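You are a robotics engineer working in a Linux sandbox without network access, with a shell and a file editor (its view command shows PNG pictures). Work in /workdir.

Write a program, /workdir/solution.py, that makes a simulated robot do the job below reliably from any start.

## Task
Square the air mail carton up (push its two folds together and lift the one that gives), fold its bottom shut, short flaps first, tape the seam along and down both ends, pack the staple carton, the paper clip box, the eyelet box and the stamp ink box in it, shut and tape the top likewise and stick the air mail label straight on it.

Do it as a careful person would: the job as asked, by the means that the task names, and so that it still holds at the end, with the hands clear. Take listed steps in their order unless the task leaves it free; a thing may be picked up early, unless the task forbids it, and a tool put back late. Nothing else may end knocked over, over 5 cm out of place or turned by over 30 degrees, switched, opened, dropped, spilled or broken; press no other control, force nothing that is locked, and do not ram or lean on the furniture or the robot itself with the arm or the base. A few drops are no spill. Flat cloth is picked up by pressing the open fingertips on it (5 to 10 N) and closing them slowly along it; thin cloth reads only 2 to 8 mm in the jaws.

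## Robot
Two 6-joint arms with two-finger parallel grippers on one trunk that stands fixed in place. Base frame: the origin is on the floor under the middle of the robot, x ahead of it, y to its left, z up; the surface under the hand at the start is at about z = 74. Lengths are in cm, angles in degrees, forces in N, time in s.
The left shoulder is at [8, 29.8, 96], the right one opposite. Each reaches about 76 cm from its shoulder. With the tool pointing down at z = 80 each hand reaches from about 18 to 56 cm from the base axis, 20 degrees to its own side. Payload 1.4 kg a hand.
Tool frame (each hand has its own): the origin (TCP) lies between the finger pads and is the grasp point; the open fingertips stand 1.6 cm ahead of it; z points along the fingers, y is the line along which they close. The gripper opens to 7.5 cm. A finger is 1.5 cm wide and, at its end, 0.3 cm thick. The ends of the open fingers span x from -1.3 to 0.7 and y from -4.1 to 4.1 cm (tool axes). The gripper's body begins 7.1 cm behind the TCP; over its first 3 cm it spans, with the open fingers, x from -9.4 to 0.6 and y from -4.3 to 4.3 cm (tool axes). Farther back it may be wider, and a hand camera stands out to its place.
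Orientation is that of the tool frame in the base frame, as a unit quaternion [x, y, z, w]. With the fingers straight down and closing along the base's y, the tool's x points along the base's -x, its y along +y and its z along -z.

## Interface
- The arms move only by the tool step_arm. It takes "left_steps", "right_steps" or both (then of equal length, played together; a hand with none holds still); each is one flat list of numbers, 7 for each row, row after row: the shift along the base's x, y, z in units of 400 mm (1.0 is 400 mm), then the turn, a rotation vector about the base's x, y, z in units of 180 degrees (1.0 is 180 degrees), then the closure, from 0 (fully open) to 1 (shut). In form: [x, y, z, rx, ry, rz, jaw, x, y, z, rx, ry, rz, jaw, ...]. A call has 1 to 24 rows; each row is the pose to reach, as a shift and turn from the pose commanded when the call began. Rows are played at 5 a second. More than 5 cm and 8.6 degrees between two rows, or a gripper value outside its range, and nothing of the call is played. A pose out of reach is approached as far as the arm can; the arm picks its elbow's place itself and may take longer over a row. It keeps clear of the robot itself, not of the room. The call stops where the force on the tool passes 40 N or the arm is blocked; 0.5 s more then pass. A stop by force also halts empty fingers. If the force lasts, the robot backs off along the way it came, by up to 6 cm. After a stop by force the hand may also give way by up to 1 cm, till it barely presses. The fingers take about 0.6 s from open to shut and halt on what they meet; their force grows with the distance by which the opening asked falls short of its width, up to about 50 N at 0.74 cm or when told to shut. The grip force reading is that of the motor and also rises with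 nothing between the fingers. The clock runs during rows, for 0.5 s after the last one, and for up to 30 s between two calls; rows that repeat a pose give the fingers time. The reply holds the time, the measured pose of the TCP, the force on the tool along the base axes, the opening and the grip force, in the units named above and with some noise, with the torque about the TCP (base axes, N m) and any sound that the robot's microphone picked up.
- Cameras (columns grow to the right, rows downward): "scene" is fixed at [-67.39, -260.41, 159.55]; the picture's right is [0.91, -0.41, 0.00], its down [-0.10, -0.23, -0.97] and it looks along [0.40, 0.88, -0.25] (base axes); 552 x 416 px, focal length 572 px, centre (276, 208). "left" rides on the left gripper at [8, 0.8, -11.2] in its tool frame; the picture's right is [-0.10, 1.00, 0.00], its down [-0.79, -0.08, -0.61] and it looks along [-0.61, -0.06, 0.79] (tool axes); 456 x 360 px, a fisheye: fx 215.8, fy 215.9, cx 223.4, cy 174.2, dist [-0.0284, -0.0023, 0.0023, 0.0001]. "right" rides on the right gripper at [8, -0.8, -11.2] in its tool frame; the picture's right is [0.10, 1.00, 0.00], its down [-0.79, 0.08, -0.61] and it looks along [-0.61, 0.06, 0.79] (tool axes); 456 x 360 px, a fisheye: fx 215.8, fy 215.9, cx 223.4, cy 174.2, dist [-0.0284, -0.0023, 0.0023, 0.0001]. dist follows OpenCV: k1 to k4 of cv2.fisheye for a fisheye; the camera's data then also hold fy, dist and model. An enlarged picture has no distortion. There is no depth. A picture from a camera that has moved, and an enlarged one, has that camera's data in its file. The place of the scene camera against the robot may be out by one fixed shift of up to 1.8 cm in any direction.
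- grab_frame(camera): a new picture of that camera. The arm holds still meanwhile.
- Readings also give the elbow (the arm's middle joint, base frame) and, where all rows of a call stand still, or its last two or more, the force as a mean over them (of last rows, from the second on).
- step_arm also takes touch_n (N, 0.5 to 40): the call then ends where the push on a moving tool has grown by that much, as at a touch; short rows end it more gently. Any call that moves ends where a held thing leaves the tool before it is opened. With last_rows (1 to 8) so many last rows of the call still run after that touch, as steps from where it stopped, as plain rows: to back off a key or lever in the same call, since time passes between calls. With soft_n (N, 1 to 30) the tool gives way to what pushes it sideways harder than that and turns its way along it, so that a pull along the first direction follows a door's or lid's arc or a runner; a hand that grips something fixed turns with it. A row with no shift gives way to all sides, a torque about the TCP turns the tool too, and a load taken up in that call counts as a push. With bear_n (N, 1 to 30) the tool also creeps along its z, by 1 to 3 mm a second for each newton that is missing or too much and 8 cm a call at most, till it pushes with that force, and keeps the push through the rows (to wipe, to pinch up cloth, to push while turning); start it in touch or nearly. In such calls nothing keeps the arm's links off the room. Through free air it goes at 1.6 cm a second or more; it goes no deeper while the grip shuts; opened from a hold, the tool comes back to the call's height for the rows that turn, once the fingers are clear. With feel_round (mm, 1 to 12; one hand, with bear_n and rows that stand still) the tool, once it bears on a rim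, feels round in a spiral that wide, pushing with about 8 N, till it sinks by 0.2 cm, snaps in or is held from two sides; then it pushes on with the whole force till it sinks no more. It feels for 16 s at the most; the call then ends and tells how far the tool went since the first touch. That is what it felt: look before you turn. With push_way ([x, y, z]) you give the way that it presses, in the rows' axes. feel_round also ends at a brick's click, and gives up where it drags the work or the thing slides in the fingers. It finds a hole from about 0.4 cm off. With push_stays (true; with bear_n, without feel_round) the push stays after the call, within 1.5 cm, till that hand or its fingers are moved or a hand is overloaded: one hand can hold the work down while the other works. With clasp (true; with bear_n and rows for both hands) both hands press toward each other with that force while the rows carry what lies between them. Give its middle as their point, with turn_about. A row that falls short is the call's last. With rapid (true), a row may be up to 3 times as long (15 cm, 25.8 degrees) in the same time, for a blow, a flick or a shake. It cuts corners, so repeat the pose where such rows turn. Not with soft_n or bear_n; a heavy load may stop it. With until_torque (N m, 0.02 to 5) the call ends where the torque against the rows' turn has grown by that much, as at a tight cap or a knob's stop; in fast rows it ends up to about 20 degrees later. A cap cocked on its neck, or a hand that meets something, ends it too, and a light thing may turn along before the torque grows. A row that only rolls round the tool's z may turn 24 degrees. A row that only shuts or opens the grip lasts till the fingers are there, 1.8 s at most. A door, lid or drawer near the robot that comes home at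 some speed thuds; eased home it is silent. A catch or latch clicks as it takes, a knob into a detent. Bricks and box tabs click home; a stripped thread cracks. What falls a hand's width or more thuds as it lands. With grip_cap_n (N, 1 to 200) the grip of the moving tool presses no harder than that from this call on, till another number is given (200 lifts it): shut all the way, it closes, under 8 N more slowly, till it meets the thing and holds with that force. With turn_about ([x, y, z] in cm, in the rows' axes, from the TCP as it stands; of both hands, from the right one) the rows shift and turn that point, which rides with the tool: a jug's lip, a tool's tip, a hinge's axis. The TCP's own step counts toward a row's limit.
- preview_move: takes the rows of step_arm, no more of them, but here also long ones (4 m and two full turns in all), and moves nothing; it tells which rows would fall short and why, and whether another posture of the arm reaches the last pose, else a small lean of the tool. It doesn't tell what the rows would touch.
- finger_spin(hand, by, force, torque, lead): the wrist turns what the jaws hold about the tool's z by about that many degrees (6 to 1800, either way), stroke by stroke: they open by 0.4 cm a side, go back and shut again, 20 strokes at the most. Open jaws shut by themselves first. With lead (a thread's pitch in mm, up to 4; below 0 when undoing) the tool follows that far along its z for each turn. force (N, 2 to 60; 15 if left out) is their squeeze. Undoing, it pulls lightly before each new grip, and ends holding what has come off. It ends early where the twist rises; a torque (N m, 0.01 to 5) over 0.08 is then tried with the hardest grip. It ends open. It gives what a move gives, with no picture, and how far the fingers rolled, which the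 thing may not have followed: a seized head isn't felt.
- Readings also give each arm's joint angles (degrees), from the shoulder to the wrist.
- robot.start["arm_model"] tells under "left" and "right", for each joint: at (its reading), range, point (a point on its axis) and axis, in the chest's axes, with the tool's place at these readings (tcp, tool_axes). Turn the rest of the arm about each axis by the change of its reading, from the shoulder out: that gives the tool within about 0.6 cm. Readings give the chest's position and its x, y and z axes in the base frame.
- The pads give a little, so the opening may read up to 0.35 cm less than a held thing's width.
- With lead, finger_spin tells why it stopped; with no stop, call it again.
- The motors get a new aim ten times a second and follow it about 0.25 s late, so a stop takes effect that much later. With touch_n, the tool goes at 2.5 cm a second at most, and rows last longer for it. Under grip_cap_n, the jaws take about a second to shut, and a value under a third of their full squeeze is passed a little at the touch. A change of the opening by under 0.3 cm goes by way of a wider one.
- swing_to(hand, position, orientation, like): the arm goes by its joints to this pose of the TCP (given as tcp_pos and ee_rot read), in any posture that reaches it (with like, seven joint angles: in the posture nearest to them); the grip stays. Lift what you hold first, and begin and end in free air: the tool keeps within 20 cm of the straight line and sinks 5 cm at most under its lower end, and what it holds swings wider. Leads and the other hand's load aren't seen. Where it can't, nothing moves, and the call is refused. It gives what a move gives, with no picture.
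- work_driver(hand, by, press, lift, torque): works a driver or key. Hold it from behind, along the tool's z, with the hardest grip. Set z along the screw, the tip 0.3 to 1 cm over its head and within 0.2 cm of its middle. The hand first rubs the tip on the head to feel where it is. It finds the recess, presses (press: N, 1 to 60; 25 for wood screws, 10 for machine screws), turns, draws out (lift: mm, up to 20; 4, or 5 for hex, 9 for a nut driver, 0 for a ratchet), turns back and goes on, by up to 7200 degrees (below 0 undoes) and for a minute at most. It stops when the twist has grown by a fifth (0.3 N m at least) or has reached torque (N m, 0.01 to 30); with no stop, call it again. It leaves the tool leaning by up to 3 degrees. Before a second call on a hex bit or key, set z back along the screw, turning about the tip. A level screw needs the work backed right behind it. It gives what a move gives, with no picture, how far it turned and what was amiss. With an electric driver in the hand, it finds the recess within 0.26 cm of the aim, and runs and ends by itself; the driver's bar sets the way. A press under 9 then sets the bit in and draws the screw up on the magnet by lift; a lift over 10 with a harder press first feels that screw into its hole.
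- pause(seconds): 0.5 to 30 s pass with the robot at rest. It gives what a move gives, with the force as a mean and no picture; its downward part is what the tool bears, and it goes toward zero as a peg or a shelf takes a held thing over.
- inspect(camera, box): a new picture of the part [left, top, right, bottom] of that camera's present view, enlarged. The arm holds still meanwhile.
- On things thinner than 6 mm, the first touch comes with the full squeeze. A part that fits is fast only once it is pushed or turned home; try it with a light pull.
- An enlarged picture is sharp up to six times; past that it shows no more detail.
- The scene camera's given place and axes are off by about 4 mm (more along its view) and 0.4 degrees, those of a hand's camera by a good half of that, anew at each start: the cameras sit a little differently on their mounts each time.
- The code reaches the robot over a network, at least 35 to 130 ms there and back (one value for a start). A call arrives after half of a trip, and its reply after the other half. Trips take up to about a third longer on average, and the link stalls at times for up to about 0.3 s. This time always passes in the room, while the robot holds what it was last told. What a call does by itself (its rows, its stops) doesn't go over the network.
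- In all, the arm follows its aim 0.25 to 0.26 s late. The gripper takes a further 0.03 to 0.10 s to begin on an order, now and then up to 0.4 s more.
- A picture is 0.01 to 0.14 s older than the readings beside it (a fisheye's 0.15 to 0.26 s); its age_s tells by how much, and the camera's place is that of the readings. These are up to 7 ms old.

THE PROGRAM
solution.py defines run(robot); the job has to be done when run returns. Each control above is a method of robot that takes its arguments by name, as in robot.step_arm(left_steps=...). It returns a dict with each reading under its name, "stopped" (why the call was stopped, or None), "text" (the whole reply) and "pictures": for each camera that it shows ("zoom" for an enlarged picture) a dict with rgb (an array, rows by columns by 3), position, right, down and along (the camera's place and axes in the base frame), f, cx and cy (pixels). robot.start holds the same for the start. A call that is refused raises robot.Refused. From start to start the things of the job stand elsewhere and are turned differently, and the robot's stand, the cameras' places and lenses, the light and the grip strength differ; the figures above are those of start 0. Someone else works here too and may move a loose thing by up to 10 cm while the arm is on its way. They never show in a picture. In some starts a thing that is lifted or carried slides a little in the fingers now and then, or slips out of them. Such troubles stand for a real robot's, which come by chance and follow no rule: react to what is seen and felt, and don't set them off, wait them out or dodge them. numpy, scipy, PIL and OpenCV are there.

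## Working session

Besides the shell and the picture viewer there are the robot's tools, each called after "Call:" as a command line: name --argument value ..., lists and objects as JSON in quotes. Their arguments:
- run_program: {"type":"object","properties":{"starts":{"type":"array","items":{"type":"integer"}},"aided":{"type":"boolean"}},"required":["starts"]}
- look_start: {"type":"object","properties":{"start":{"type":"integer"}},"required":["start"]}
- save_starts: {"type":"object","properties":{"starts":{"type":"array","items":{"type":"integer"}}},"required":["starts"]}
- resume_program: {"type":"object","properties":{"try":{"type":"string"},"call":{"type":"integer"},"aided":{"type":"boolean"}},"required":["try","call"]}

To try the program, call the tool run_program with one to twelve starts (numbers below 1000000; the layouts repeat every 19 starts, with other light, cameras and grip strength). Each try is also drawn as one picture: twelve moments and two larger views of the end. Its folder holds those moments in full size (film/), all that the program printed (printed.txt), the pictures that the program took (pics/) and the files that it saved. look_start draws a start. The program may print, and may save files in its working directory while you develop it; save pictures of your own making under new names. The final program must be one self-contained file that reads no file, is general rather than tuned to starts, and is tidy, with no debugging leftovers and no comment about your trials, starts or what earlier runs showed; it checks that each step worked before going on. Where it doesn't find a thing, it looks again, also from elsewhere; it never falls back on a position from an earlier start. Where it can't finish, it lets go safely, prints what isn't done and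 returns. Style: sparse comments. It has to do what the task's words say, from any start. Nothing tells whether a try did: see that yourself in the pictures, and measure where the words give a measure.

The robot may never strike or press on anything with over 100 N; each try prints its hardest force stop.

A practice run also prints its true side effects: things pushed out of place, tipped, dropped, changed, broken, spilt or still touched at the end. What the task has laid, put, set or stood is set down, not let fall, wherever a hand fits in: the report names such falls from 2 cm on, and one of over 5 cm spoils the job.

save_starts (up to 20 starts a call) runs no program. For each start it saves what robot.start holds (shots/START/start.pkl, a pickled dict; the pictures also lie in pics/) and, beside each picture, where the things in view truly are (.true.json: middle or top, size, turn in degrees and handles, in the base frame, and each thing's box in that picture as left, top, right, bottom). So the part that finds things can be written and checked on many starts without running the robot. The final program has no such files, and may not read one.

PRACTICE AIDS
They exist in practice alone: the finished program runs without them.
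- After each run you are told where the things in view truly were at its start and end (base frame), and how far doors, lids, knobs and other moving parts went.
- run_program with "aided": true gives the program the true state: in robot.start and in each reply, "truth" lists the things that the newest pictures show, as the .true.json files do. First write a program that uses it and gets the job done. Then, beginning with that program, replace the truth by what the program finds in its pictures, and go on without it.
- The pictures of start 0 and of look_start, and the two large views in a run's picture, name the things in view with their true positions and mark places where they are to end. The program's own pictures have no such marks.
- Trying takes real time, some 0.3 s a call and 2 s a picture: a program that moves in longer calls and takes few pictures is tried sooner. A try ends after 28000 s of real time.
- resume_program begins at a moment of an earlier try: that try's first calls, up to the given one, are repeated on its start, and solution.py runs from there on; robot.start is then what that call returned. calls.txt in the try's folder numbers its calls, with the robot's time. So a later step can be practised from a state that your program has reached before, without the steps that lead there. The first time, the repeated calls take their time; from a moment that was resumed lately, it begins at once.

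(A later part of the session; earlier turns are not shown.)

```bash
cd /workdir && cat src/f_carry.py
```

```text
# ---------------------------------------------------------------- carrying the tape gun and the boxes

GUN_BALLS = np.vstack([beads((-28, 3.15, 0), (-17, 3.15, 0), 1.5, 5), beads((-4, 2, 0), (-0.5, 0.3, 0), 2.4, 2),
                       [(*(ROLL + 3.1 * flat(a)), 2.6) for a in range(0, 360, 45)]])
GUN_MIDDLE, GUN_WEIGHT, HANDLE = vec(-12, 4.5, 0), 4.5, 2.2
FORWARD = [Pose((-22.6, 3.15, -0.7), down(0, lean)) for lean in (0, -8, -16, 10)]
BACKWARD = Pose((-19.4, 3.15, -0.7), down(180))

# In the carton: the box's place along and across the seam and its tilt; the hand's lean and its place along the box.
SLOTS = {"staple carton": (2.3, -3.0, -13, -4, 2.0), "paper clip box": (-6.0, 1.9, 9, 29, -0.2),
         "eyelet box": (-5.7, -3.7, -17, 30, 0.3), "stamp ink box": (2.5, 2.0, 2.5, 0, 2.8)}


def way_up(pose, balls, rise):
    """From the table up into the air, out from under the robot's beam first where that is needed."""
    out = max(0, 17.5 - (placed(pose, balls) @ (1, 0, 0, -1)).min()) * X
    return [pose.shifted(by) for by in ([0.3 * Z, out + 0.3 * Z] if out[0] else []) + [out + rise * Z]]


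def holds(bench, hand, width):
    return abs(bench.arms.width(hand) - width) < 1


def take_up(bench, hand, name, grip, balls, weight, rise, width, **squeeze):
    """Grips the thing under the hand and lifts it; says whether it has come along."""
    arms, at = bench.arms, bench.things[name].pose @ grip
    wide, balls = arms.opening[hand], placed(grip.inv(), balls)
    if not (arms.go(hand, at.shifted(2.5 * Z), speed=14) or arms.go(hand, at, speed=4, hold=1)):
        arms.grip(hand, 0, **squeeze)
        if holds(bench, hand, width):
            bench.room.held[hand], arms.load[hand] = balls, (weight[0] * Z, grip.inv() @ weight[1])
            arms.wait(0.5)
            stopped = arms.go(hand, way_up(at, balls, rise), speed=9)
            if holds(bench, hand, width):
                if not stopped:
                    bench.carried[name] = bench.things.pop(name)
                    return True
                arms.go(hand, at, speed=8)
    let_go(bench, hand, wide)
    arms.go(hand, at.shifted(rise * Z))
    return False


def let_go(bench, hand, opening):
    arms = bench.arms
    bench.room.held[hand], arms.load[hand], arms.point[hand] = NOTHING, (np.zeros(3), TIP), TIP
    arms.go(hand, arms.want[hand])
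    arms.grip(hand, opening, grip_cap_n=200)


def set_down(bench, hand, name, pose, grip, rise, width, opening):
    """Carries the held thing to the pose and leaves it there; says whether it stayed in the hand so long."""
    arms, end = bench.arms, pose @ grip
    *low, high = way_up(end, bench.room.held[hand], rise)
    bench.room.travel(**{hand: high}, speed=15, spin=30)
    kept = holds(bench, hand, width)
    if kept:
        arms.go(hand, (low[-1] if low else end).shifted(2 * Z), speed=12)
        arms.go(hand, low[::-1] + [end], speed=4, hold=1)
    let_go(bench, hand, opening)
    if kept:
        arms.shift(hand, rise * Z)
    bench.things[name] = bench.carried.pop(name).at(pose)
    return kept


def gun_grip(bench, grips, poses):
    """The easiest of the grips for the gun at all these poses."""
    return bench.room.easiest("right", grips, lambda grip: [(pose @ grip).shifted(z * Z) for pose in poses for z in (0, 10)],
                              but=("gun", "carton", "table"), opening=5.5, enough=2.2)


def take_gun(bench, grips, goals=()):
    def grip():
        return gun_grip(bench, grips, [bench.things["gun"].pose, *goals])[0]

    for _ in range(3):
        bench.hover("gun", lambda: {"right": (bench.things["gun"].pose @ grip()).shifted(10 * Z)}, 5.5)
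        chosen, bench.gun_home = grip(), bench.gun_home or bench.things["gun"].pose
        if take_up(bench, "right", "gun", chosen, GUN_BALLS, (GUN_WEIGHT, GUN_MIDDLE), 11, HANDLE):
            return chosen
    raise Failed("the tape gun could not be picked up")


def lay_gun(bench, goal, grip):
    """Sets the held gun down and says whether it is then seen to lie at the goal."""
    set_down(bench, "right", "gun", goal, grip, 11, HANDLE, 5.5)
    if not bench.see("gun", bench.views(["right"])):
        bench.seek("gun")
    return max(np.divide(goal.gap(bench.things["gun"].pose), (2.5, 10))) < 1


def move_gun(bench, goal):
    if not any(lay_gun(bench, goal, take_gun(bench, FORWARD, [goal])) for _ in range(3)):
        raise Failed("the tape gun could not be moved")


def parking_place(bench):
    """A place aside for the gun, turned so far that it can be gripped from either end."""
    best, lane = (None, -np.inf), work_room(bench, "right")
    obstacles = bench.room.obstacles(("gun", "carton", "table"))
    places = lattice(np.arange(bench.near + 6, 50, 2), np.arange(-30, bench.right_end + 8, -2), range(25, 75, 6))
    costs = 0.02 * np.linalg.norm(places[:, :2] - (36, -38), axis=1)
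    for (x, y, yaw), cost in zip(places[np.argsort(costs)], np.sort(costs)):
        pose = Pose((x, y, GUN_HEIGHT), rot(Z, yaw)) @ Pose(-ROLL)
        balls = placed(pose, GUN_BALLS)
        score = min(clear_of(balls, obstacles), apart(balls, lane) + 0.5, margin("right", pose @ BACKWARD) / 8, 2.5)
        if "carton" in bench.things:
            score = min(score, clear_of(balls, bench.things["carton"].boxes()))
        if score - cost > best[1]:
            score = min(score, gun_grip(bench, [BACKWARD], [pose])[1], gun_grip(bench, FORWARD[:1], [pose])[1])
            best = max(best, (pose, score - cost), key=lambda pair: pair[1])
    return best[0]


def box_opening(thing):
    return min(OPEN, thing.shape[1] + 2.8)


def box_grips(thing, lean, along, skew=0, tilt=0):
    """A grip across the box from either end."""
    height = max(thing.shape[2] - 1.7, 0.8) + 0.06 * abs(tilt)
    return [Pose(R=rot(Z, end)) @ tip(vec(along, 0, height), down(skew, lean) @ rot(X, tilt)) for end in (0, 180)]


def easiest_grip(bench, name, thing, grips):
    return bench.room.easiest("left", grips, lambda grip: [(thing.pose @ grip).shifted(z * Z) for z in (0.3, 7)],
                              but=(name, "table", "carton"), opening=box_opening(thing), enough=1.8)


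def packing_grip(bench, name, thing):
    return easiest_grip(bench, name, thing, box_grips(thing, *SLOTS[name][3:]))


def any_grip(bench, name, thing):
    """The most upright grip that has room, and that room."""
    slants = itertools.product((0, 15, -15, 30, 40, 48), (0, 15, -15), (0, 8, -8))
    return easiest_grip(bench, name, thing, [
        grip for lean, skew, tilt in sorted(slants, key=lambda slant: np.abs(slant) @ (1, 1.5, 4))
        for grip in box_grips(thing, lean, (1.9 - thing.shape[0] / 2) * (lean > 30), skew, tilt)])


def take_box(bench, name, choose):
    """Picks the box up with the grip that is chosen for it; returns that grip, or None if the box has not come along."""
    def grip():
        return choose(bench, name, bench.things[name])

    bench.hover(name, lambda: {"left": (bench.things[name].pose @ grip()[0]).shifted(7 * Z)}, box_opening(bench.things[name]))
    (chosen, ease), (length, width, height) = grip(), bench.things[name].shape
    balls = beads((-length / 3, 0, height / 2), (length / 3, 0, height / 2), width / 2, 3)
    if ease > 0.3 and take_up(bench, "left", name, chosen, balls, (1.0, height / 2 * Z), 7, width, grip_cap_n=25):
        return chosen
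    seek_box(bench, name)
    return None


def draw_near(bench, name):
    """Hooks the open fingertips behind a box that is too far off to be gripped, and pulls."""
    arms, shoulder = bench.arms, vec(6, 30, TABLE)

    def stroke():
        thing = bench.things[name]
        pull = unit(shoulder + 30 * X - thing.pose.p)
        behind = np.min(thing.shape[:2] / 2 / (np.abs(pull @ thing.pose.R)[:2] + 1e-6)) + 0.6
        top = thing.pose.p + (thing.shape[2] - 0.6) * Z - behind * pull
        points = [top + 6 * Z, top, top + 10 * pull]
        leans = [facing("left", heading(top - shoulder), pitch, 0, roll) for roll in (0, 70, -70) for pitch in (60, 50, 42)]
        R = bench.room.easiest("left", leans, lambda R: [tip(p, R) for p in points], but=(name,), opening=2.5, enough=2)[0]
        return [tip(p, R) for p in points], pull

    bench.hover(name, lambda: {"left": stroke()[0][0]}, 2.5)
    (_, top, end), pull = stroke()
    arms.go("left", [top, (top, -2 * Z)], speed=6, hold=1) or arms.go("left", (end, 2 * pull - 2 * Z), speed=6)
    arms.go("left", [arms.want["left"].shifted(-0.7 * pull), arms.want["left"].shifted(7 * Z - pull)])
    bench.things[name] = bench.things[name].at(bench.things[name].pose.shifted(9 * pull))
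    if not bench.see(name, bench.views(["left"])):
        seek_box(bench, name)


def readiness(bench, name, thing):
    """Over 1 where the box is out of the carton's way and can be gripped as it is to be packed."""
    return min(thing.pose.p[1] - 27, clear_of(work_room(bench, "left"), thing.boxes()), packing_grip(bench, name, thing)[1])


def free_spot(bench, name, grip):
    thing, best = bench.carried[name], (None, -np.inf)
    others = [bench.things[other].pose.p for other in BOXES if other in bench.things] + [vec(0, 0, 0)]
    spots = lattice(np.arange(max(bench.near + 5, 27), 56, 2), np.arange(31, bench.left_end - 6, 2), (TABLE,))
    costs = 0.3 * np.maximum(11 - cdist(spots, others).min(axis=1), 0) + 0.01 * np.linalg.norm(spots - (46, 34, TABLE), axis=1)
    for spot, cost in zip(spots[np.argsort(costs)], np.sort(costs)):
        if 1.8 - cost > best[1]:
            there = thing.at(Pose(spot, rot(Z, heading(spot - (6, 30, 0)) - heading(grip.R[:, 1]) + 90)))
            score = min(readiness(bench, name, there), easiest_grip(bench, name, there, [grip])[1], 1.8)
            best = max(best, (there.pose, score - cost), key=lambda pair: pair[1])
    return best[0]


def stage_box(bench, name, ready):
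    """Moves the box till it lies so that ready() gives over 1 for it."""
    for _ in range(6):
        thing = bench.things[name]
        if ready(thing) > 1:
            return
        if any_grip(bench, name, thing)[1] < 1:
            draw_near(bench, name)
        elif grip := take_box(bench, name, any_grip):
            if not (set_down(bench, "left", name, free_spot(bench, name, grip), grip, 7, thing.shape[1], box_opening(thing))
                    and bench.see(name, bench.views(["left"]))):
                seek_box(bench, name)
    raise Failed(f"the {name} could not be brought within reach")


def seek_box(bench, name):
    """Looks for a box that may have fallen on any of its sides."""
    thing, views = bench.things[name], []
    length, width, height = BOXES[name][1]
    for k, place in enumerate(LOOKOUTS * 2):
        views += bench.look_from(place, HANDS[:1 + k // len(LOOKOUTS)])
        fits = [find(thing.at(shape=shape), ON_TABLE, views[-4:], 55, range(0, 180, 20))
                for shape in ((length, width, height), (length, height, width), (width, height, length))]
        fit = max(fits, key=lambda fit: fit.count * fit.share * (1.1 if fit is fits[0] else 1))
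        if fit.sure:
            bench.things[name] = fit.thing
            return
    raise Failed(f"the {name} is not to be seen")


def make_room(bench):
    feeder = np.concatenate([bench.room.fixed["feeder"], bench.things["label"].boxes()])
    for y in np.arange(-2, 4.1, 0.5):
        bench.flat_spot = vec(bench.spot[0], y, TABLE)
        if clear_of(arm_balls("right", beside_fold("right", Pose(bench.flat_spot), FOLD_GAP, 0)), feeder) > 1:
            break
    bench.room.travel(**HOME)
    bench.gun_park = parking_place(bench)
    move_gun(bench, bench.gun_park)
    bench.room.travel(right=HOME["right"])
    for name in sorted(BOXES, key=lambda name: bench.things[name].pose.p[0]):
        stage_box(bench, name, lambda thing: readiness(bench, name, thing))
```

```bash
cd /workdir && cat src/g_carton.py src/h_fold.py
```

```text
# ---------------------------------------------------------------- squaring and turning the carton

LOOSE = (3, 3, 0, 0, 0, 10, 15, *[5] * 8)
FLAT_RIM = np.vstack([beads((x, -17.8, 0.5), (x, 17.8, 0.5), 0.1, 9) for x in (-12.2, 12.2)])
FOLD_GAP = 19.4
TILTED = {h: rot(X, -40 * SIDE[h]) @ down() for h in HANDS}


def beside_fold(hand, middle, y, z):
    return middle @ tip(vec(0, SIDE[hand] * y, z), TILTED[hand])


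def clasping(hand, middle, yaw, pitch, out=0.0):
    """The open fingertips on the carton's end wall."""
    return Pose(middle + SIDE[hand] * (10.9 + out) * flat(yaw + 90), facing(hand, yaw, pitch, 52, -90)) @ Pose((-0.7, 0, -1.6))


def work_room(bench, hand):
    """The hand, as balls, wherever it goes low and far out while it opens and turns the carton."""
    return np.vstack([arm_balls(hand, pose, opening)[14:] for pose, opening in (
        (beside_fold(hand, Pose(bench.flat_spot), FOLD_GAP, 0), 0), (clasping(hand, bench.flat_spot + (0, 6, 9.9), 0, 26, 1.5), OPEN),
        (clasping(hand, bench.spot + 9.9 * Z, 0, 26, 1.5), OPEN), (clasping(hand, bench.spot + (2.5, 0, 8.8), 0, 116, 1.5), OPEN))])


def flat_middle(bench):
    """The middle of the flat carton on the table, with x toward its top flaps."""
    pose = bench.things["carton"].pose
    return Pose((*(pose @ (-7, -7, 0))[:2], TABLE), rot(Z, heading(pose.R[:, 2])))


def slide_flat(bench, goal):
    """One stroke with two fingertips on the flat carton, toward the goal and square to the robot."""
    def plan():
        start = flat_middle(bench)
        angle = np.clip(-heading(start.R[:, 0]), -42, 42)
        way = [Pose(start.p + min(2 * t, 1) * (goal - start.p), rot(Z, angle * t) @ start.R) for t in np.linspace(0, 1, 7)]
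        for k in range(1, 7):
            while clear_of(placed(way[k], FLAT_RIM), bench.things["poster"].boxes()) < min(k / 3, 1.2):
                way[k] = way[k].shifted(-0.5 * X)
        paths = {}
        for h in HANDS:
            points = [pose @ (start.R.T @ flat(90 - angle / 2) * 10.5 * SIDE[h] + 0.7 * Z) for pose in way]
            points = [points[0] + 6 * Z] + points
            leans = [facing(h, 0, pitch, 15, roll) for pitch, roll in ((75, 0), (62, 0), (88, 0), (100, 0), (90, 60))]
            R = bench.room.easiest(h, leans, lambda R: [tip(p, R) for p in points], but=("carton", "table"), opening=0)[0]
            paths[h] = [tip(p, R) for p in points]
        return paths, way[-1] @ start.inv()

    def dragging(path):
        return [(b, 2.5 * (b.p - a.p) / max(a.gap(b)[0], 0.15) - 4.5 * Z) for a, b in zip(path[1:], path[2:])]

    bench.hover("carton", lambda: {h: path[0] for h, path in plan()[0].items()}, 0)
    paths, change = plan()
    if not bench.both(lambda h: [paths[h][1], (paths[h][1], -4.5 * Z)], speed=7, hold=1):
        bench.both(lambda h: dragging(paths[h]), speed=7, hold=1)
        bench.things["carton"] = bench.things["carton"].at(change @ bench.things["carton"].pose)
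    bench.both(lambda h: [bench.arms.want[h], bench.arms.want[h].shifted(7 * Z)], speed=12)
    if not bench.see("carton", bench.views()):
        bench.seek("carton")


def open_flat(bench):
    """Pushes the two folds together and lifts the right one up and over, far enough for the creases to give."""
    arms = bench.arms
    bench.hover("carton", lambda: {h: beside_fold(h, flat_middle(bench), FOLD_GAP, 8) for h in HANDS}, {"left": 0, "right": 0.5})
    middle = flat_middle(bench)

    def beside(h, y, z):
        return beside_fold(h, middle, y, z)

    def way(*force):
        return middle.R @ vec(0, *force)

    def here(h):
        return middle @ Pose((middle.inv() @ arms.pose(h).p) * (0, 1, 1) - 0.2 * X, TILTED[h])

    bench.both(lambda h: beside(h, FOLD_GAP, 2), speed=12)
    bench.both(lambda h: (beside(h, FOLD_GAP, 0.2), -2 * Z), speed=2.5, hold=1)
    low = {h: arms.tip(h)[2] - TABLE for h in HANDS}
    bench.both(lambda h: (beside(h, 17.0, low[h]), way(-1.5 * SIDE[h], -0.5)), speed=2, hold=1)
    bench.both(lambda h: (here(h), way(-7 * SIDE[h], -3)), speed=2, hold=1)
    arms.move(left=(here("left"), way(-9, -7)), right=(here("right"), way(10, -1)), speed=4, hold=1)
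    left, right = here("left"), here("right")
    fold = vec(*(left @ TIP)[:2], TABLE + 0.4)
    span = np.linalg.norm(arms.tip("left") - arms.tip("right"))

    def corner(angle):
        return fold + way(-LENGTH - 14.2 * np.cos(np.radians(angle)), 14.2 * np.sin(np.radians(angle)))

    def push(angle, force, off, toward=None):
        return Pose(corner(angle) + off, right.R), force * unit(fold - corner(angle) if toward is None else toward)

    def given():
        return span - np.linalg.norm(arms.tip("left") - arms.tip("right")) > 1.3

    off = right.p - corner(2)
    arms.move(left=(left, way(-10, -7)), right=[push(a, f, off) for a, f in ((8, 13), (16, 15), (26, 15), (36, 14))],
              speed=4, hold=1)
    for force in (19, 23, 27):
        if not given():
            arms.move(left=(left, way(-0.7 * force, -9)), right=push(36, force, off), speed=4, hold=2)
    if not given() or arms.tip("right")[2] < TABLE + 3:
        bench.both(lambda h: [here(h), beside(h, FOLD_GAP, 2), beside(h, FOLD_GAP, 9)], speed=8)
        return
    off = -1.2 * right.R[:, 2]
    arms.move(left=(left, way(-6, -6)), right=push(45, 10, off), speed=4, opening={"right": 2.0}, hold=1)
    arms.move(left=(left, way(-5, -5)), right=[push(a, 7, off) for a in (55, 65, 75, 85)] + [push(90, 11, off, way(0.45, -1))],
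              speed=7)
    arms.go("left", [left.shifted(way(4, 1.5)), tip(fold + way(13, 10), rot(X, -25) @ down(0, 15))])
    arms.go("right", [push(a, 10, off, way(0.35, -1)) for a in np.linspace(95, 135, 6)], speed=6, hold=1)
    arms.wait(4)
    arms.go("right", [push(a, 0, off) for a in np.linspace(130, 75, 6)], speed=8)
    arms.shift("right", -4 * right.R[:, 2])
    bench.things["carton"] = CARTON.at(Pose(fold + way(-10.9, 7), middle.R @ LYING), [70] + [0] * 8)


def square_up(bench):
    for _ in range(4):
        for _ in range(7):
            middle = flat_middle(bench)
            if np.linalg.norm(middle.p - bench.flat_spot) < 1.3 and abs(heading(middle.R[:, 0])) < 4:
                break
            slide_flat(bench, bench.flat_spot)
        open_flat(bench)
        bench.seek("carton", LOOSE)
        if bench.things["carton"].shape[0] > 45:
            return
    raise Failed("the carton did not open")


def middle_of(carton):
    return carton.pose @ (WIDTH / 2 * (flat(180 - carton.shape[0]) - Y))


def upper(carton):
    """Where the angles of the flaps that are uppermost begin in the carton's shape."""
    return 5 if carton.pose.R[2, 2] > 0 else 1


def rim_of(carton):
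    """The middle of the standing carton's upper rim, with x along the seam toward the left hand."""
    return Pose(middle_of(carton) + 5.05 * Z, rot(Z, wrap(heading(carton.pose.R[:, 0]) - 110, 180) + 110))


def turn_over(bench, grasp, lift, height):
    """Clasps the carton by its ends, this far from its middle, and tips it a quarter turn away from the robot."""
    arms, goal = bench.arms, vec(*bench.spot[:2], TABLE + height)

    def yaw():
        return wrap(heading(bench.things["carton"].pose.R[:, 0]) - 90, 180)

    def clasp(h, t, out=0.0, up=0.0, force=0.0):
        start, top = middle_of(bench.things["carton"]), TABLE + lift
        z = np.interp(t, (0, 0.12, 0.35, 0.7, 0.9, 1), (start[2], start[2] + 2.5, top, top, min(top, goal[2] + 5), goal[2]))
        done = np.interp(t, (0.05, 0.6), (0, 1))
        left_over = yaw() * (1 - done)
        point = vec(*(start + done * (goal - start))[:2], z + up) + rot(Z, left_over) @ rot(Y, 90 * t) @ grasp
        pitch = np.interp(start[0] + grasp[0], (32, 42), (42, 26)) + 90 * t
        return clasping(h, point, left_over, pitch, out), -force * SIDE[h] * flat(left_over + 90)

    def off(h):
        pose = arms.want[h]
        return [pose, pose.shifted((0, 1.5 * SIDE[h], 0.6)), pose.shifted((0, 3.5 * SIDE[h], 4)).turned(Y, -0.25 * joints(h, pose)[0][3])]

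    for _ in range(3):
        out = 3.5 + 0.12 * abs(90 - bench.things["carton"].shape[0])
        bench.hover("carton", lambda: {h: clasp(h, 0, out, 3)[0] for h in HANDS}, OPEN, LOOSE)
        before = bench.things["carton"]
        after = before.at(Pose(goal, rot(Y, 90) @ rot(Z, -yaw()) @ before.pose.R), [90, *before.shape[1:]])
        if not bench.both(lambda h: [clasp(h, 0, 1.5), clasp(h, 0, force=6)], speed=4, hold=1):
            bench.both(lambda h: [clasp(h, t, up=0.6 * t, force=6) for t in np.linspace(0.1, 1, 10)], speed=8, spin=25, hold=1)
            bench.both(lambda h: clasp(h, 1, up=-0.6, force=6), speed=3, hold=1)
        bench.things["carton"] = after
        bench.both(off, speed=6)
        bench.seek("carton", LOOSE, others=[before])
        if bench.things["carton"].pose.R[:, 2] @ after.pose.R[:, 2] > 0.7:
            return
    raise Failed("the carton could not be turned over")


def stand_on_top(bench):
    turn_over(bench, vec(0, 0, 2.5), 15.5, 12.15)


def stand_on_bottom(bench):
    herd(bench, Pose(bench.spot, rot(Z, 90)))
    turn_over(bench, vec(-2.5, 0, 0), 15.5, 7.38)
    turn_over(bench, vec(-3, 0, 2.5), 11, 5.3)


def herding(hand, rim, out=0.0, force=0.0, twist=0.0):
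    """The open left fingertips on one end wall of the standing carton, the shut right ones on the other."""
    yaw, outward = heading(rim.R[:, 0]), SIDE[hand] * rim.R[:, 0]
    point = rim.p - 2.3 * Z + (11.1 + out) * outward
    if hand == "right":
        return tip(point, facing(hand, yaw - 90, np.interp(yaw, (100, 140), (62, 50)), 14)), -force * outward
    lean = np.interp(yaw, (70, 90, 105, 143), (34, 42, 42, 32))
    return Pose(point + (0.2 - 0.04 * (lean - 32)) * outward, leaning(yaw + twist, lean)) @ Pose((0.5, 0, -1.6)), -force * outward


def herd(bench, goal):
    """Slides and turns the standing carton between the hands till it is at the goal on the table."""
    arms, jaws = bench.arms, {"left": OPEN, "right": 0}

    def rim():
        return rim_of(bench.things["carton"])

    end = Pose((*goal.p[:2], rim().p[2]), goal.R)
    for attempt in range(5):
        if max(np.divide(rim().gap(end), (1.5, 3.5))) < 1 + 0.25 * attempt:
            return
        bench.hover("carton", lambda: {h: herding(h, rim(), 3.5)[0].shifted(4 * Z) for h in HANDS}, jaws, LOOSE)
        start, twist = rim(), 0.0
        if not (bench.both(lambda h: herding(h, start, 2), speed=12)
                or bench.both(lambda h: [herding(h, start), herding(h, start, 0, 7)], speed=4, hold=1)):
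            bench.both(lambda h: [herding(h, start.toward(end, t), 0, 7) for t in np.linspace(0, 1, 7)], speed=6, spin=20, hold=1)
            for _ in range(2):
                twist += np.clip(wrap(heading(end.R[:, 1]) - heading(arms.pose("left").R[:, 1]), 180), -8, 8)
                bench.both(lambda h: herding(h, end, 0, 7, twist), spin=15, hold=1)
            bench.things["carton"] = bench.things["carton"].at(end @ start.inv() @ bench.things["carton"].pose)
        bench.both(lambda h: [herding(h, rim()), herding(h, rim(), 2), herding(h, rim(), 3.5)[0].shifted(4 * Z)], speed=8, hold=1)
        if not bench.see("carton", bench.views(), LOOSE):
            bench.seek("carton", LOOSE)
    raise Failed("the carton could not be brought into place")


# ---------------------------------------------------------------- folding the flaps

LONG, SHORT = (0, 2), (1, 3)
PLOUGH = {"left": vec(-5.2, 1.9, -2.5), "right": vec(0.65, -2.3, -3.5)}


def swung(inward, angle):
    """The way in which a flap points when it is folded so far."""
    return np.cos(np.radians(angle)) * Z + np.sin(np.radians(angle)) * inward


def flaps(bench, pair):
    carton = bench.things["carton"]
    return carton.shape[np.add(pair, upper(carton))]


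def note_flaps(bench, pair, angles):
    carton = bench.things["carton"] = bench.things["carton"].at()
    carton.shape[np.add(pair, upper(carton))] = angles


def check_flaps(bench, pair):
    """Looks at these two upper flaps and gives their angles."""
    def agreement(angles):
        note_flaps(bench, pair, angles)
        carton, total = bench.things["carton"], 0
        for view in views:
            which, _, points, out = view.outline(carton.colours, carton.boxes())
            if len(which):
                miss = view.edges(carton.colours[which], points, out, 5)
                total += np.sum(np.abs(miss) < 2.5) - np.sum(miss > 99)
        return total

    views, hoped = [], flaps(bench, pair)
    for place in LOOKOUTS:
        views += bench.look_from(place)
        bench.see("carton", views, LOOSE)
        best = flaps(bench, pair)
        for k in (0, 1):
            trials = [best] + [np.where(np.arange(2) == k, angle, best) for angle in range(0, 91, 6)]
            best = trials[np.argmax([agreement(angles) + 8 * (angles is best) for angles in trials])]
        note_flaps(bench, pair, best)
        if bench.see("carton", views, LOOSE):
            return flaps(bench, pair)
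    note_flaps(bench, pair, hoped)
    bench.seek("carton", LOOSE)
    return flaps(bench, pair)


def fold_short(bench):
    """Bends both short flaps far past flat and holds them there, so that they spring back to level."""
    def at(h, angle, force=0.0, swing=42):
        rim = rim_of(bench.things["carton"])
        inward = -SIDE[h] * rim.R[:, 0]
        way = swung(inward, angle + 90)
        point = rim.p - 10.7 * inward - 0.4 * Z + 5.3 * swung(inward, angle) - 0.5 * way
        return tip(point, facing(h, heading(rim.R[:, 0]) - 90, 78 if swing > 30 else 88, swing, 90)), force * way

    for _ in range(3):
        bench.hover("carton", lambda: {h: at(h, -50)[0].shifted(3 * Z) for h in HANDS}, 0, LOOSE)
        if not bench.both(lambda h: [at(h, -25)] + [at(h, angle, 3) for angle in (0, 20, 45, 65, 90)]
                          + [at(h, angle, 3, 24) for angle in (105, 125, 146)], speed=7):
            bench.arms.wait(12)
        bench.both(lambda h: [at(h, angle, 0, 24) for angle in (120, 90, 55)] + [at(h, 60, 0, 50)[0].shifted(9.5 * Z)], speed=10)
        note_flaps(bench, SHORT, 93)
        if check_flaps(bench, SHORT).min() > 70:
            return
    raise Failed("the short flaps did not fold")


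def fold_long(bench):
    """Ploughs the long flaps down with the sides of the fingers; they spring back to a roof."""
    arms = bench.arms

    def at(h, angle, share=0.0):
        rim = rim_of(bench.things["carton"])
        yaw, inward = heading(rim.R[:, 0]) - 90, -SIDE[h] * rim.R[:, 1]
        slope = np.interp(angle, (0, 30, 50, 70, 85), (45, 50, 62, 78, 86))
        R = facing(h, yaw, slope + 14, 55) if h == "left" else facing(h, yaw, 110 - slope, 55, 45)
        edge = rim @ (2.5 * SIDE[h], 7.2 * SIDE[h], 0) + FLAP * swung(inward, angle)
        way = np.clip(angle + 8, 35, 90)
        return Pose(edge - R @ PLOUGH[h], R), 7 * share / np.cos(np.radians(way - max(angle, 0))) * swung(inward, way + 90)

    for _ in range(3):
        first = min(flaps(bench, LONG).min(), 20)
        bench.hover("carton", lambda: {h: at(h, first - 10)[0].shifted(6.5 * Z) for h in HANDS}, 0, LOOSE)
        arms.point.update(PLOUGH)
        if not (bench.both(lambda h: at(h, first - 10), speed=10) or bench.both(
                lambda h: [at(h, first + rise, share) for rise, share in ((0, 0.3), (8, 0.8), (20, 1))]
                + [at(h, angle, 1) for angle in (42, 55, 70, 88)], speed=4, hold=1)):
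            arms.wait(8)
        bench.both(lambda h: [at(h, 70, 0.4), at(h, 50), at(h, 30), at(h, 30)[0].shifted(5 * Z)], speed=8)
        arms.point.update(left=TIP, right=TIP)
        note_flaps(bench, LONG, 52)
        if check_flaps(bench, LONG).min() > 40:
            return
    raise Failed("the long flaps did not fold")


def fold_shut(bench):
    herd(bench, Pose(bench.spot, rot(Z, 90)))
    fold_short(bench)
    fold_long(bench)
```

```bash
cd /workdir && cat src/i_tape.py src/j_pack.py src/k_label.py src/y_run.py
```

```text
# ---------------------------------------------------------------- taping

UPENDED = np.column_stack([-Z, -X, Y])
WALL, ROLLER, TAIL, STEEP = 12.15, 1.4, 7.0, 46

# The roller's place along the seam and over the lid, the gun's tilt, and its push along the seam and upward.
BEFORE_WALL = (-15, 5, 5)
FIRST_WALL = ((-14.3, 2, 0), (-14.3, -4, 0), (-WALL, -4, 0), (-WALL, -4, 0, 6), (-WALL, -0.6, 0, 6), (-WALL, 0.4, 0, 2),
              (-12.4, 2.9, 0), (-9.5, 3.2, 5), (-9.5, ROLLER, 8), (-9.5, ROLLER, 8, 0, -6), (-2, ROLLER, 10, 0, -6))
LAST_WALL = ((9.5, ROLLER, 15, 0, -6), (10.5, 1.8, 18), (13, 1.8, 26), (13, -1.6, STEEP), (WALL, -1.6, STEEP, -6),
             (WALL, -TAIL, STEEP, -6))
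CUT = ((WALL, -TAIL, 36, -4), (WALL, -TAIL, 31, -4), (WALL, 0.8 - TAIL, 30, -4), (WALL, 1.6 - TAIL, 28, -4), (WALL, 2.4 - TAIL, 26, -4))
AWAY = ((15, -5.5, 40), (16, 4, 22), (5, 7, 10))


def lid_of(carton):
    return rim_of(carton).shifted(CARD / 2 * Z)


def rolling(lid, grip, along, up, tilt, push=0.0, lift=0.0):
    return lid @ Pose((along, 0, up), rot(Y, tilt) @ UPENDED) @ grip, lid.R @ vec(push, 0, lift)


def straddling(lid, up, force=0.0):
    """The open left fingertips on both long flaps, near the seam's last end."""
    return tip(lid @ (6.5, 0, up), leaning(heading(lid.R[:, 0]), 42)), -force * Z


def pinning(lid, up, force=0.0):
    """The shut left fingertips on the lid, beside the gun's way."""
    return tip(lid @ (7, -5.6, up), leaning(heading(lid.R[:, 0]) - 45, 55, -45)), -force * Z


def taping_place(bench):
    """Where on the table, and how turned, the carton leaves both arms most room for taping."""
    height, held = lid_of(bench.things["carton"]).p[2], placed(BACKWARD.inv(), GUN_BALLS)
    obstacles, best = bench.room.obstacles(("carton", "gun", "table")), (None, -np.inf)

    def rooms(lid):
        for left, keys in ((straddling(lid, 0)[0], FIRST_WALL[1::9]), (pinning(lid, 0)[0], LAST_WALL[::5] + CUT[1:2])):
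            yield margin("left", left) / 8
            for key in keys:
                pose = rolling(lid, BACKWARD, *key)[0]
                balls = np.vstack([arm_balls("right", pose, 2), placed(pose, held)])
                yield from (margin("right", pose) / 8, clear_of(balls[6:], obstacles), apart(balls, arm_balls("left", left, 3)))
        for h in HANDS:
            pose = herding(h, lid, 3)[0]
            yield from (margin(h, pose) / 5, clear_of(arm_balls(h, pose, OPEN)[6:], obstacles))

    for x, y, yaw in lattice(bench.spot[0] + vec(0, -2, -4, -6), (2, 0, 4, -2, -4), (140, 136, 144, 148)):
        if x >= bench.near + 10:
            lid, least = Pose((x, y, height), rot(Z, yaw)), 3.0
            for room in rooms(lid):
                least = min(least, room)
                if least < best[1] + 0.1:
                    break
            else:
                best = lid, least
    return best[0]


def seat_in_hand(bench, grip):
    """The right hand's grip on the gun as both cameras show it, or None if they do not."""
    hand, views = bench.arms.pose("right"), bench.views()
    boxes = GUN.at(grip.inv()).boxes()
    views = [copy.copy(view) for view in views]
    for view in views:
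        view.balls = view.balls[:len(view.balls) - len(GUN_BALLS)]
    fit = Fit([Thing(lambda _: boxes, GUN.colours, 0.45).at(hand)], [(0.5, 0.5, 0.5, 5, 5, 5)], views, (30, 20, 14, 9, 6, 4, 3))
    return grip @ fit.thing.pose.inv() @ hand if fit.sure else None


def lay_tape(bench):
    """Holds the flaps down and rolls one strip up the first wall, along the seam and down the last."""
    arms, room = bench.arms, bench.room

    def lid():
        return lid_of(bench.things["carton"])

    def roll(keys, **options):
        return arms.go("right", [rolling(lid(), grip, *key) for key in keys], hold=1, **options)

    def hold_down():
        arms.go("left", straddling(lid(), 5), speed=10)
        for up, force, opening in ((2.4, 10, OPEN), (1.5, 11, 5), (0.6, 11, 3.2)):
            arms.go("left", straddling(lid(), up, force), speed=4, opening=opening, hold=1)

    def pin():
        arms.go("left", [arms.want["left"], straddling(lid(), 5)], speed=5)
        arms.go("left", pinning(lid(), 3), opening=0)
        arms.go("left", [pinning(lid(), 0.4), pinning(lid(), 0.4, 10)], speed=3, hold=1)

    grip = take_gun(bench, [BACKWARD])
    room.travel(left=stance("left", *LOOKOUTS[0]), right=rolling(lid(), grip, *BEFORE_WALL)[0], speed=15, spin=30, hold=2)
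    grip = seat_in_hand(bench, grip) or grip
    arms.point["right"], arms.load["right"] = grip.inv().p, (GUN_WEIGHT * Z, grip.inv() @ GUN_MIDDLE)
    bench.hover("carton", lambda: {"left": straddling(lid(), 9)[0]}, OPEN, LOOSE)
    hold_down()
    note_flaps(bench, LONG, 89)
    bench.see("carton", bench.views(["left"]), (1, 1, 0, 0, 0, 3), 0)
    if not (roll(FIRST_WALL[:2], speed=8) or roll(FIRST_WALL[2:], speed=3)):
        pin()
        if not (roll(LAST_WALL[:1], speed=4) or roll(LAST_WALL[1:], speed=3, spin=15)):
            for key in CUT:
                if roll([key], speed=4, spin=15) or "snap" in arms.last["text"]:
                    break
            roll(AWAY, speed=8)
    arms.go("left", [arms.want["left"], arms.want["left"].shifted(6 * Z)], speed=8)
    room.travel(left=HOME["left"])
    lay_gun(bench, bench.gun_park, grip)


def tape_shut(bench):
    herd(bench, taping_place(bench))
    lay_tape(bench)
    if check_flaps(bench, LONG).min() < 80:
        raise Failed("the tape does not hold the flaps shut")


# ---------------------------------------------------------------- packing

def floor_of(carton):
    return rim_of(carton).shifted(-9.8 * Z)


def in_carton(bench, name, views):
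    """Whether the box's colour shows over a good part of its size inside the carton."""
    colour, (length, width, height) = BOXES[name]
    points = floor_of(bench.things["carton"]) @ lattice(np.arange(-10, 10.1, 0.5), np.arange(-6.5, 6.6, 0.5), (height,))
    return max(0.25 * np.sum(view.shows(points) * view.read(view.masks[colour], view.pixels(points)[None])[0])
               for view in views) > 0.2 * length * width


def put_in(bench, name, grip):
    """Lowers the held box into its slot, lets it go and says whether it is then seen in the carton."""
    arms, (x, y, tilt, *_) = bench.arms, SLOTS[name]
    width = bench.carried[name].shape[1]
    grip = box_grips(bench.carried[name], *SLOTS[name][3:])[0]

    def at(up, lean=0.0):
        share = np.interp(up, (1, 5, 12), (1, 0.8, 0.4))
        place = vec(x, share * y, up + abs(np.sin(np.radians(tilt))) * width / 2)
        pose = floor_of(bench.things["carton"]) @ Pose(place, rot(X, share * tilt) @ rot(Z, 180)) @ grip
        return pose.turned(Y, -np.interp(up, (8, 19.5), (0, lean)))

    def shaft():
        lean = max((0, 8, 16, 24, 32), key=lambda lean: min(margin("left", at(19.5, lean)), margin("left", at(14, lean)), 20))
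        return [at(up, lean) for up in (19.5, 15, 12, 8, 5)]

    bench.hover("carton", lambda: {"left": shaft()[0]}, None, LOOSE)
    if holds(bench, "left", width):
        arms.go("left", shaft(), speed=8)
        arms.go("left", [at(1), at(0)], speed=3.5, hold=1)
    let_go(bench, "left", width + 0.7)
    if arms.tip("left")[2] < TABLE + 19:
        arms.go("left", [at(1)] + shaft()[::-1], speed=9, hold=1)
    return in_carton(bench, name, bench.views(["left"]))


def pack_boxes(bench):
    bench.room.travel(right=HOME["right"])
    for name in SLOTS:
        for attempt in range(5):
            if attempt == 4:
                raise Failed(f"the {name} could not be packed")
            stage_box(bench, name, lambda thing: packing_grip(bench, name, thing)[1])
            if grip := take_box(bench, name, packing_grip):
                packed, thing = put_in(bench, name, grip), bench.carried.pop(name)
                if packed:
                    break
                bench.things[name] = thing
                seek_box(bench, name)


# ---------------------------------------------------------------- labelling

PINCH, FAR_END = vec(-4.3, 0, 0), vec(5.7, 0, 0)


def label_grip(skew, pitch, roll):
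    """The fingertips over and under the label's near end."""
    return Pose(PINCH, rot(Z, skew) @ rot(Y, pitch) @ frame(X, -Z) @ rot(Z, roll)) @ Pose((0, 0, -1.6))


def label_place(lid):
    return lid @ Pose((0, -2.9, 0.1))


def to_label(label, grip):
    at = label @ grip
    return [at.shifted(up * Z - back * flat(heading(at.R[:, 2]))) for back, up in ((5, 5), (5, 0), (0, 0))]


def off_feeder(label, grip):
    return [(label @ grip).shifted(up * Z - back * label.R[:, 0]) for back, up in ((3, 1.5), (4, 12))]


def laying(place, grip, angle):
    """The hand on the arc about the label's far end."""
    return place @ Pose(10 * (X - rot(Y, angle) @ X) + 0.35 * Z) @ grip


def dabbing(place, along, up, force=0.0):
    return tip(place @ (along, 0, up), leaning(100, 42)), -force * Z


def label_plan(bench):
    """The grip to take the label with, the grip to lay it with and the carton's place that leave most room."""
    room, label, best = bench.room, bench.things["label"].pose, (None, -np.inf)
    height = lid_of(bench.things["carton"]).p[2]
    lids = [Pose((*bench.spot[:2], height), rot(Z, yaw)) for yaw in (90, 80, 70)]
    for skew, roll in itertools.product((0, -10, 10, -20, 20, -30, 30), (90, -90)):
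        pitch, pick = room.easiest("right", (20, 30, 40, 50), lambda pitch: to_label(label, label_grip(skew, pitch, roll))
                                   + off_feeder(label, label_grip(skew, pitch, roll)), ("label", "feeder", "carton"), 3, 2)
        grip = label_grip(skew, 22, roll)
        lid, lay = room.easiest("right", lids, lambda lid: [laying(label_place(lid), grip, a) for a in (0, 60)], ("carton",), 1.5, 2)
        score = min(pick, lay, 2) - 0.01 * abs(skew) - 0.005 * pitch
        if score > best[1]:
            best = (label_grip(skew, pitch, roll), grip, lid), score
    return best


def take_label(bench, grip):
    arms = bench.arms
    bench.hover("label", lambda: {"right": to_label(bench.things["label"].pose, grip)[0]}, 3)
    label = bench.things.pop("label").pose
    bench.room.fixed["feeder"] = FEEDER.at(label).boxes()
    arms.go("right", to_label(label, grip)[1:], speed=5, hold=1)
    arms.grip("right", 0)
    arms.go("right", off_feeder(label, grip)[0], speed=3)
    arms.go("right", off_feeder(label, grip)[1], speed=6, hold=1)


def lay_label(bench, grip):
    arms, room = bench.arms, bench.room

    def place():
        return label_place(lid_of(bench.things["carton"]))

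    room.held["right"] = placed(grip.inv(), beads(PINCH, PINCH + (6, 0, -6), 3.5, 3))
    room.travel(left=dabbing(place(), 12, 9)[0], right=laying(place(), grip, 75), opening={"left": 3.5}, speed=12, spin=25, hold=2)
    bench.see("carton", bench.views(), LOOSE)
    for angles in ((55,), (45, 35, 25), (15, 6)):
        arms.go("right", [laying(place(), grip, angle) for angle in angles], speed=3, hold=1)
        bench.see("carton", bench.views(), LOOSE, 0)
    arms.go("left", [dabbing(place(), 3, 2)], speed=10)
    arms.go("left", [dabbing(place(), 3, 0.3), dabbing(place(), 3, 0.3, 6)], speed=3, hold=1)
    arms.go("left", [dabbing(place(), 3, 2), dabbing(place(), 0, 2), dabbing(place(), 0, 0.3), dabbing(place(), 0, 0.3, 6)], speed=4, hold=1)
    room.held["right"] = NOTHING
    arms.shift("right", 0.5 * Z, opening=1.4, hold=2)
    arms.shift("right", -3.5 * place().R[:, 0], speed=2, hold=1)
    arms.shift("right", -6 * place().R[:, 0] + 4 * Z, speed=8)
    for along in (-3.2, -5.2, 1, 5.2):
        arms.go("left", [arms.want["left"].shifted(1.5 * Z), dabbing(place(), along, 1.5), dabbing(place(), along, 0.3),
                         dabbing(place(), along, 0.3, 6)], speed=4, hold=1)
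    arms.go("left", [arms.want["left"], dabbing(place(), 12, 9)], speed=8)


def stick_label(bench):
    (pick, grip, lid), _ = label_plan(bench)
    herd(bench, lid)
    bench.room.travel(left=HOME["left"])
    take_label(bench, pick)
    lay_label(bench, grip)
    bench.things["label"] = LABEL.at(label_place(lid_of(bench.things["carton"])))
    bench.see("label", bench.look_from(LOOKOUTS[3]), ON_TABLE, 4, range(-20, 21, 10))


def put_gun_back(bench):
    move_gun(bench, bench.gun_home)
    bench.room.travel(**HOME)


# ---------------------------------------------------------------- the job

STEPS = (("find the things", Bench.survey), ("make room", make_room), ("square the carton up", square_up),
         ("turn its bottom up", stand_on_top), ("fold the bottom shut", fold_shut), ("tape the bottom", tape_shut),
         ("stand the carton on its bottom", stand_on_bottom), ("pack the boxes", pack_boxes), ("fold the top shut", fold_shut),
         ("tape the top", tape_shut), ("stick the label on", stick_label), ("put the tape gun back", put_gun_back))
```

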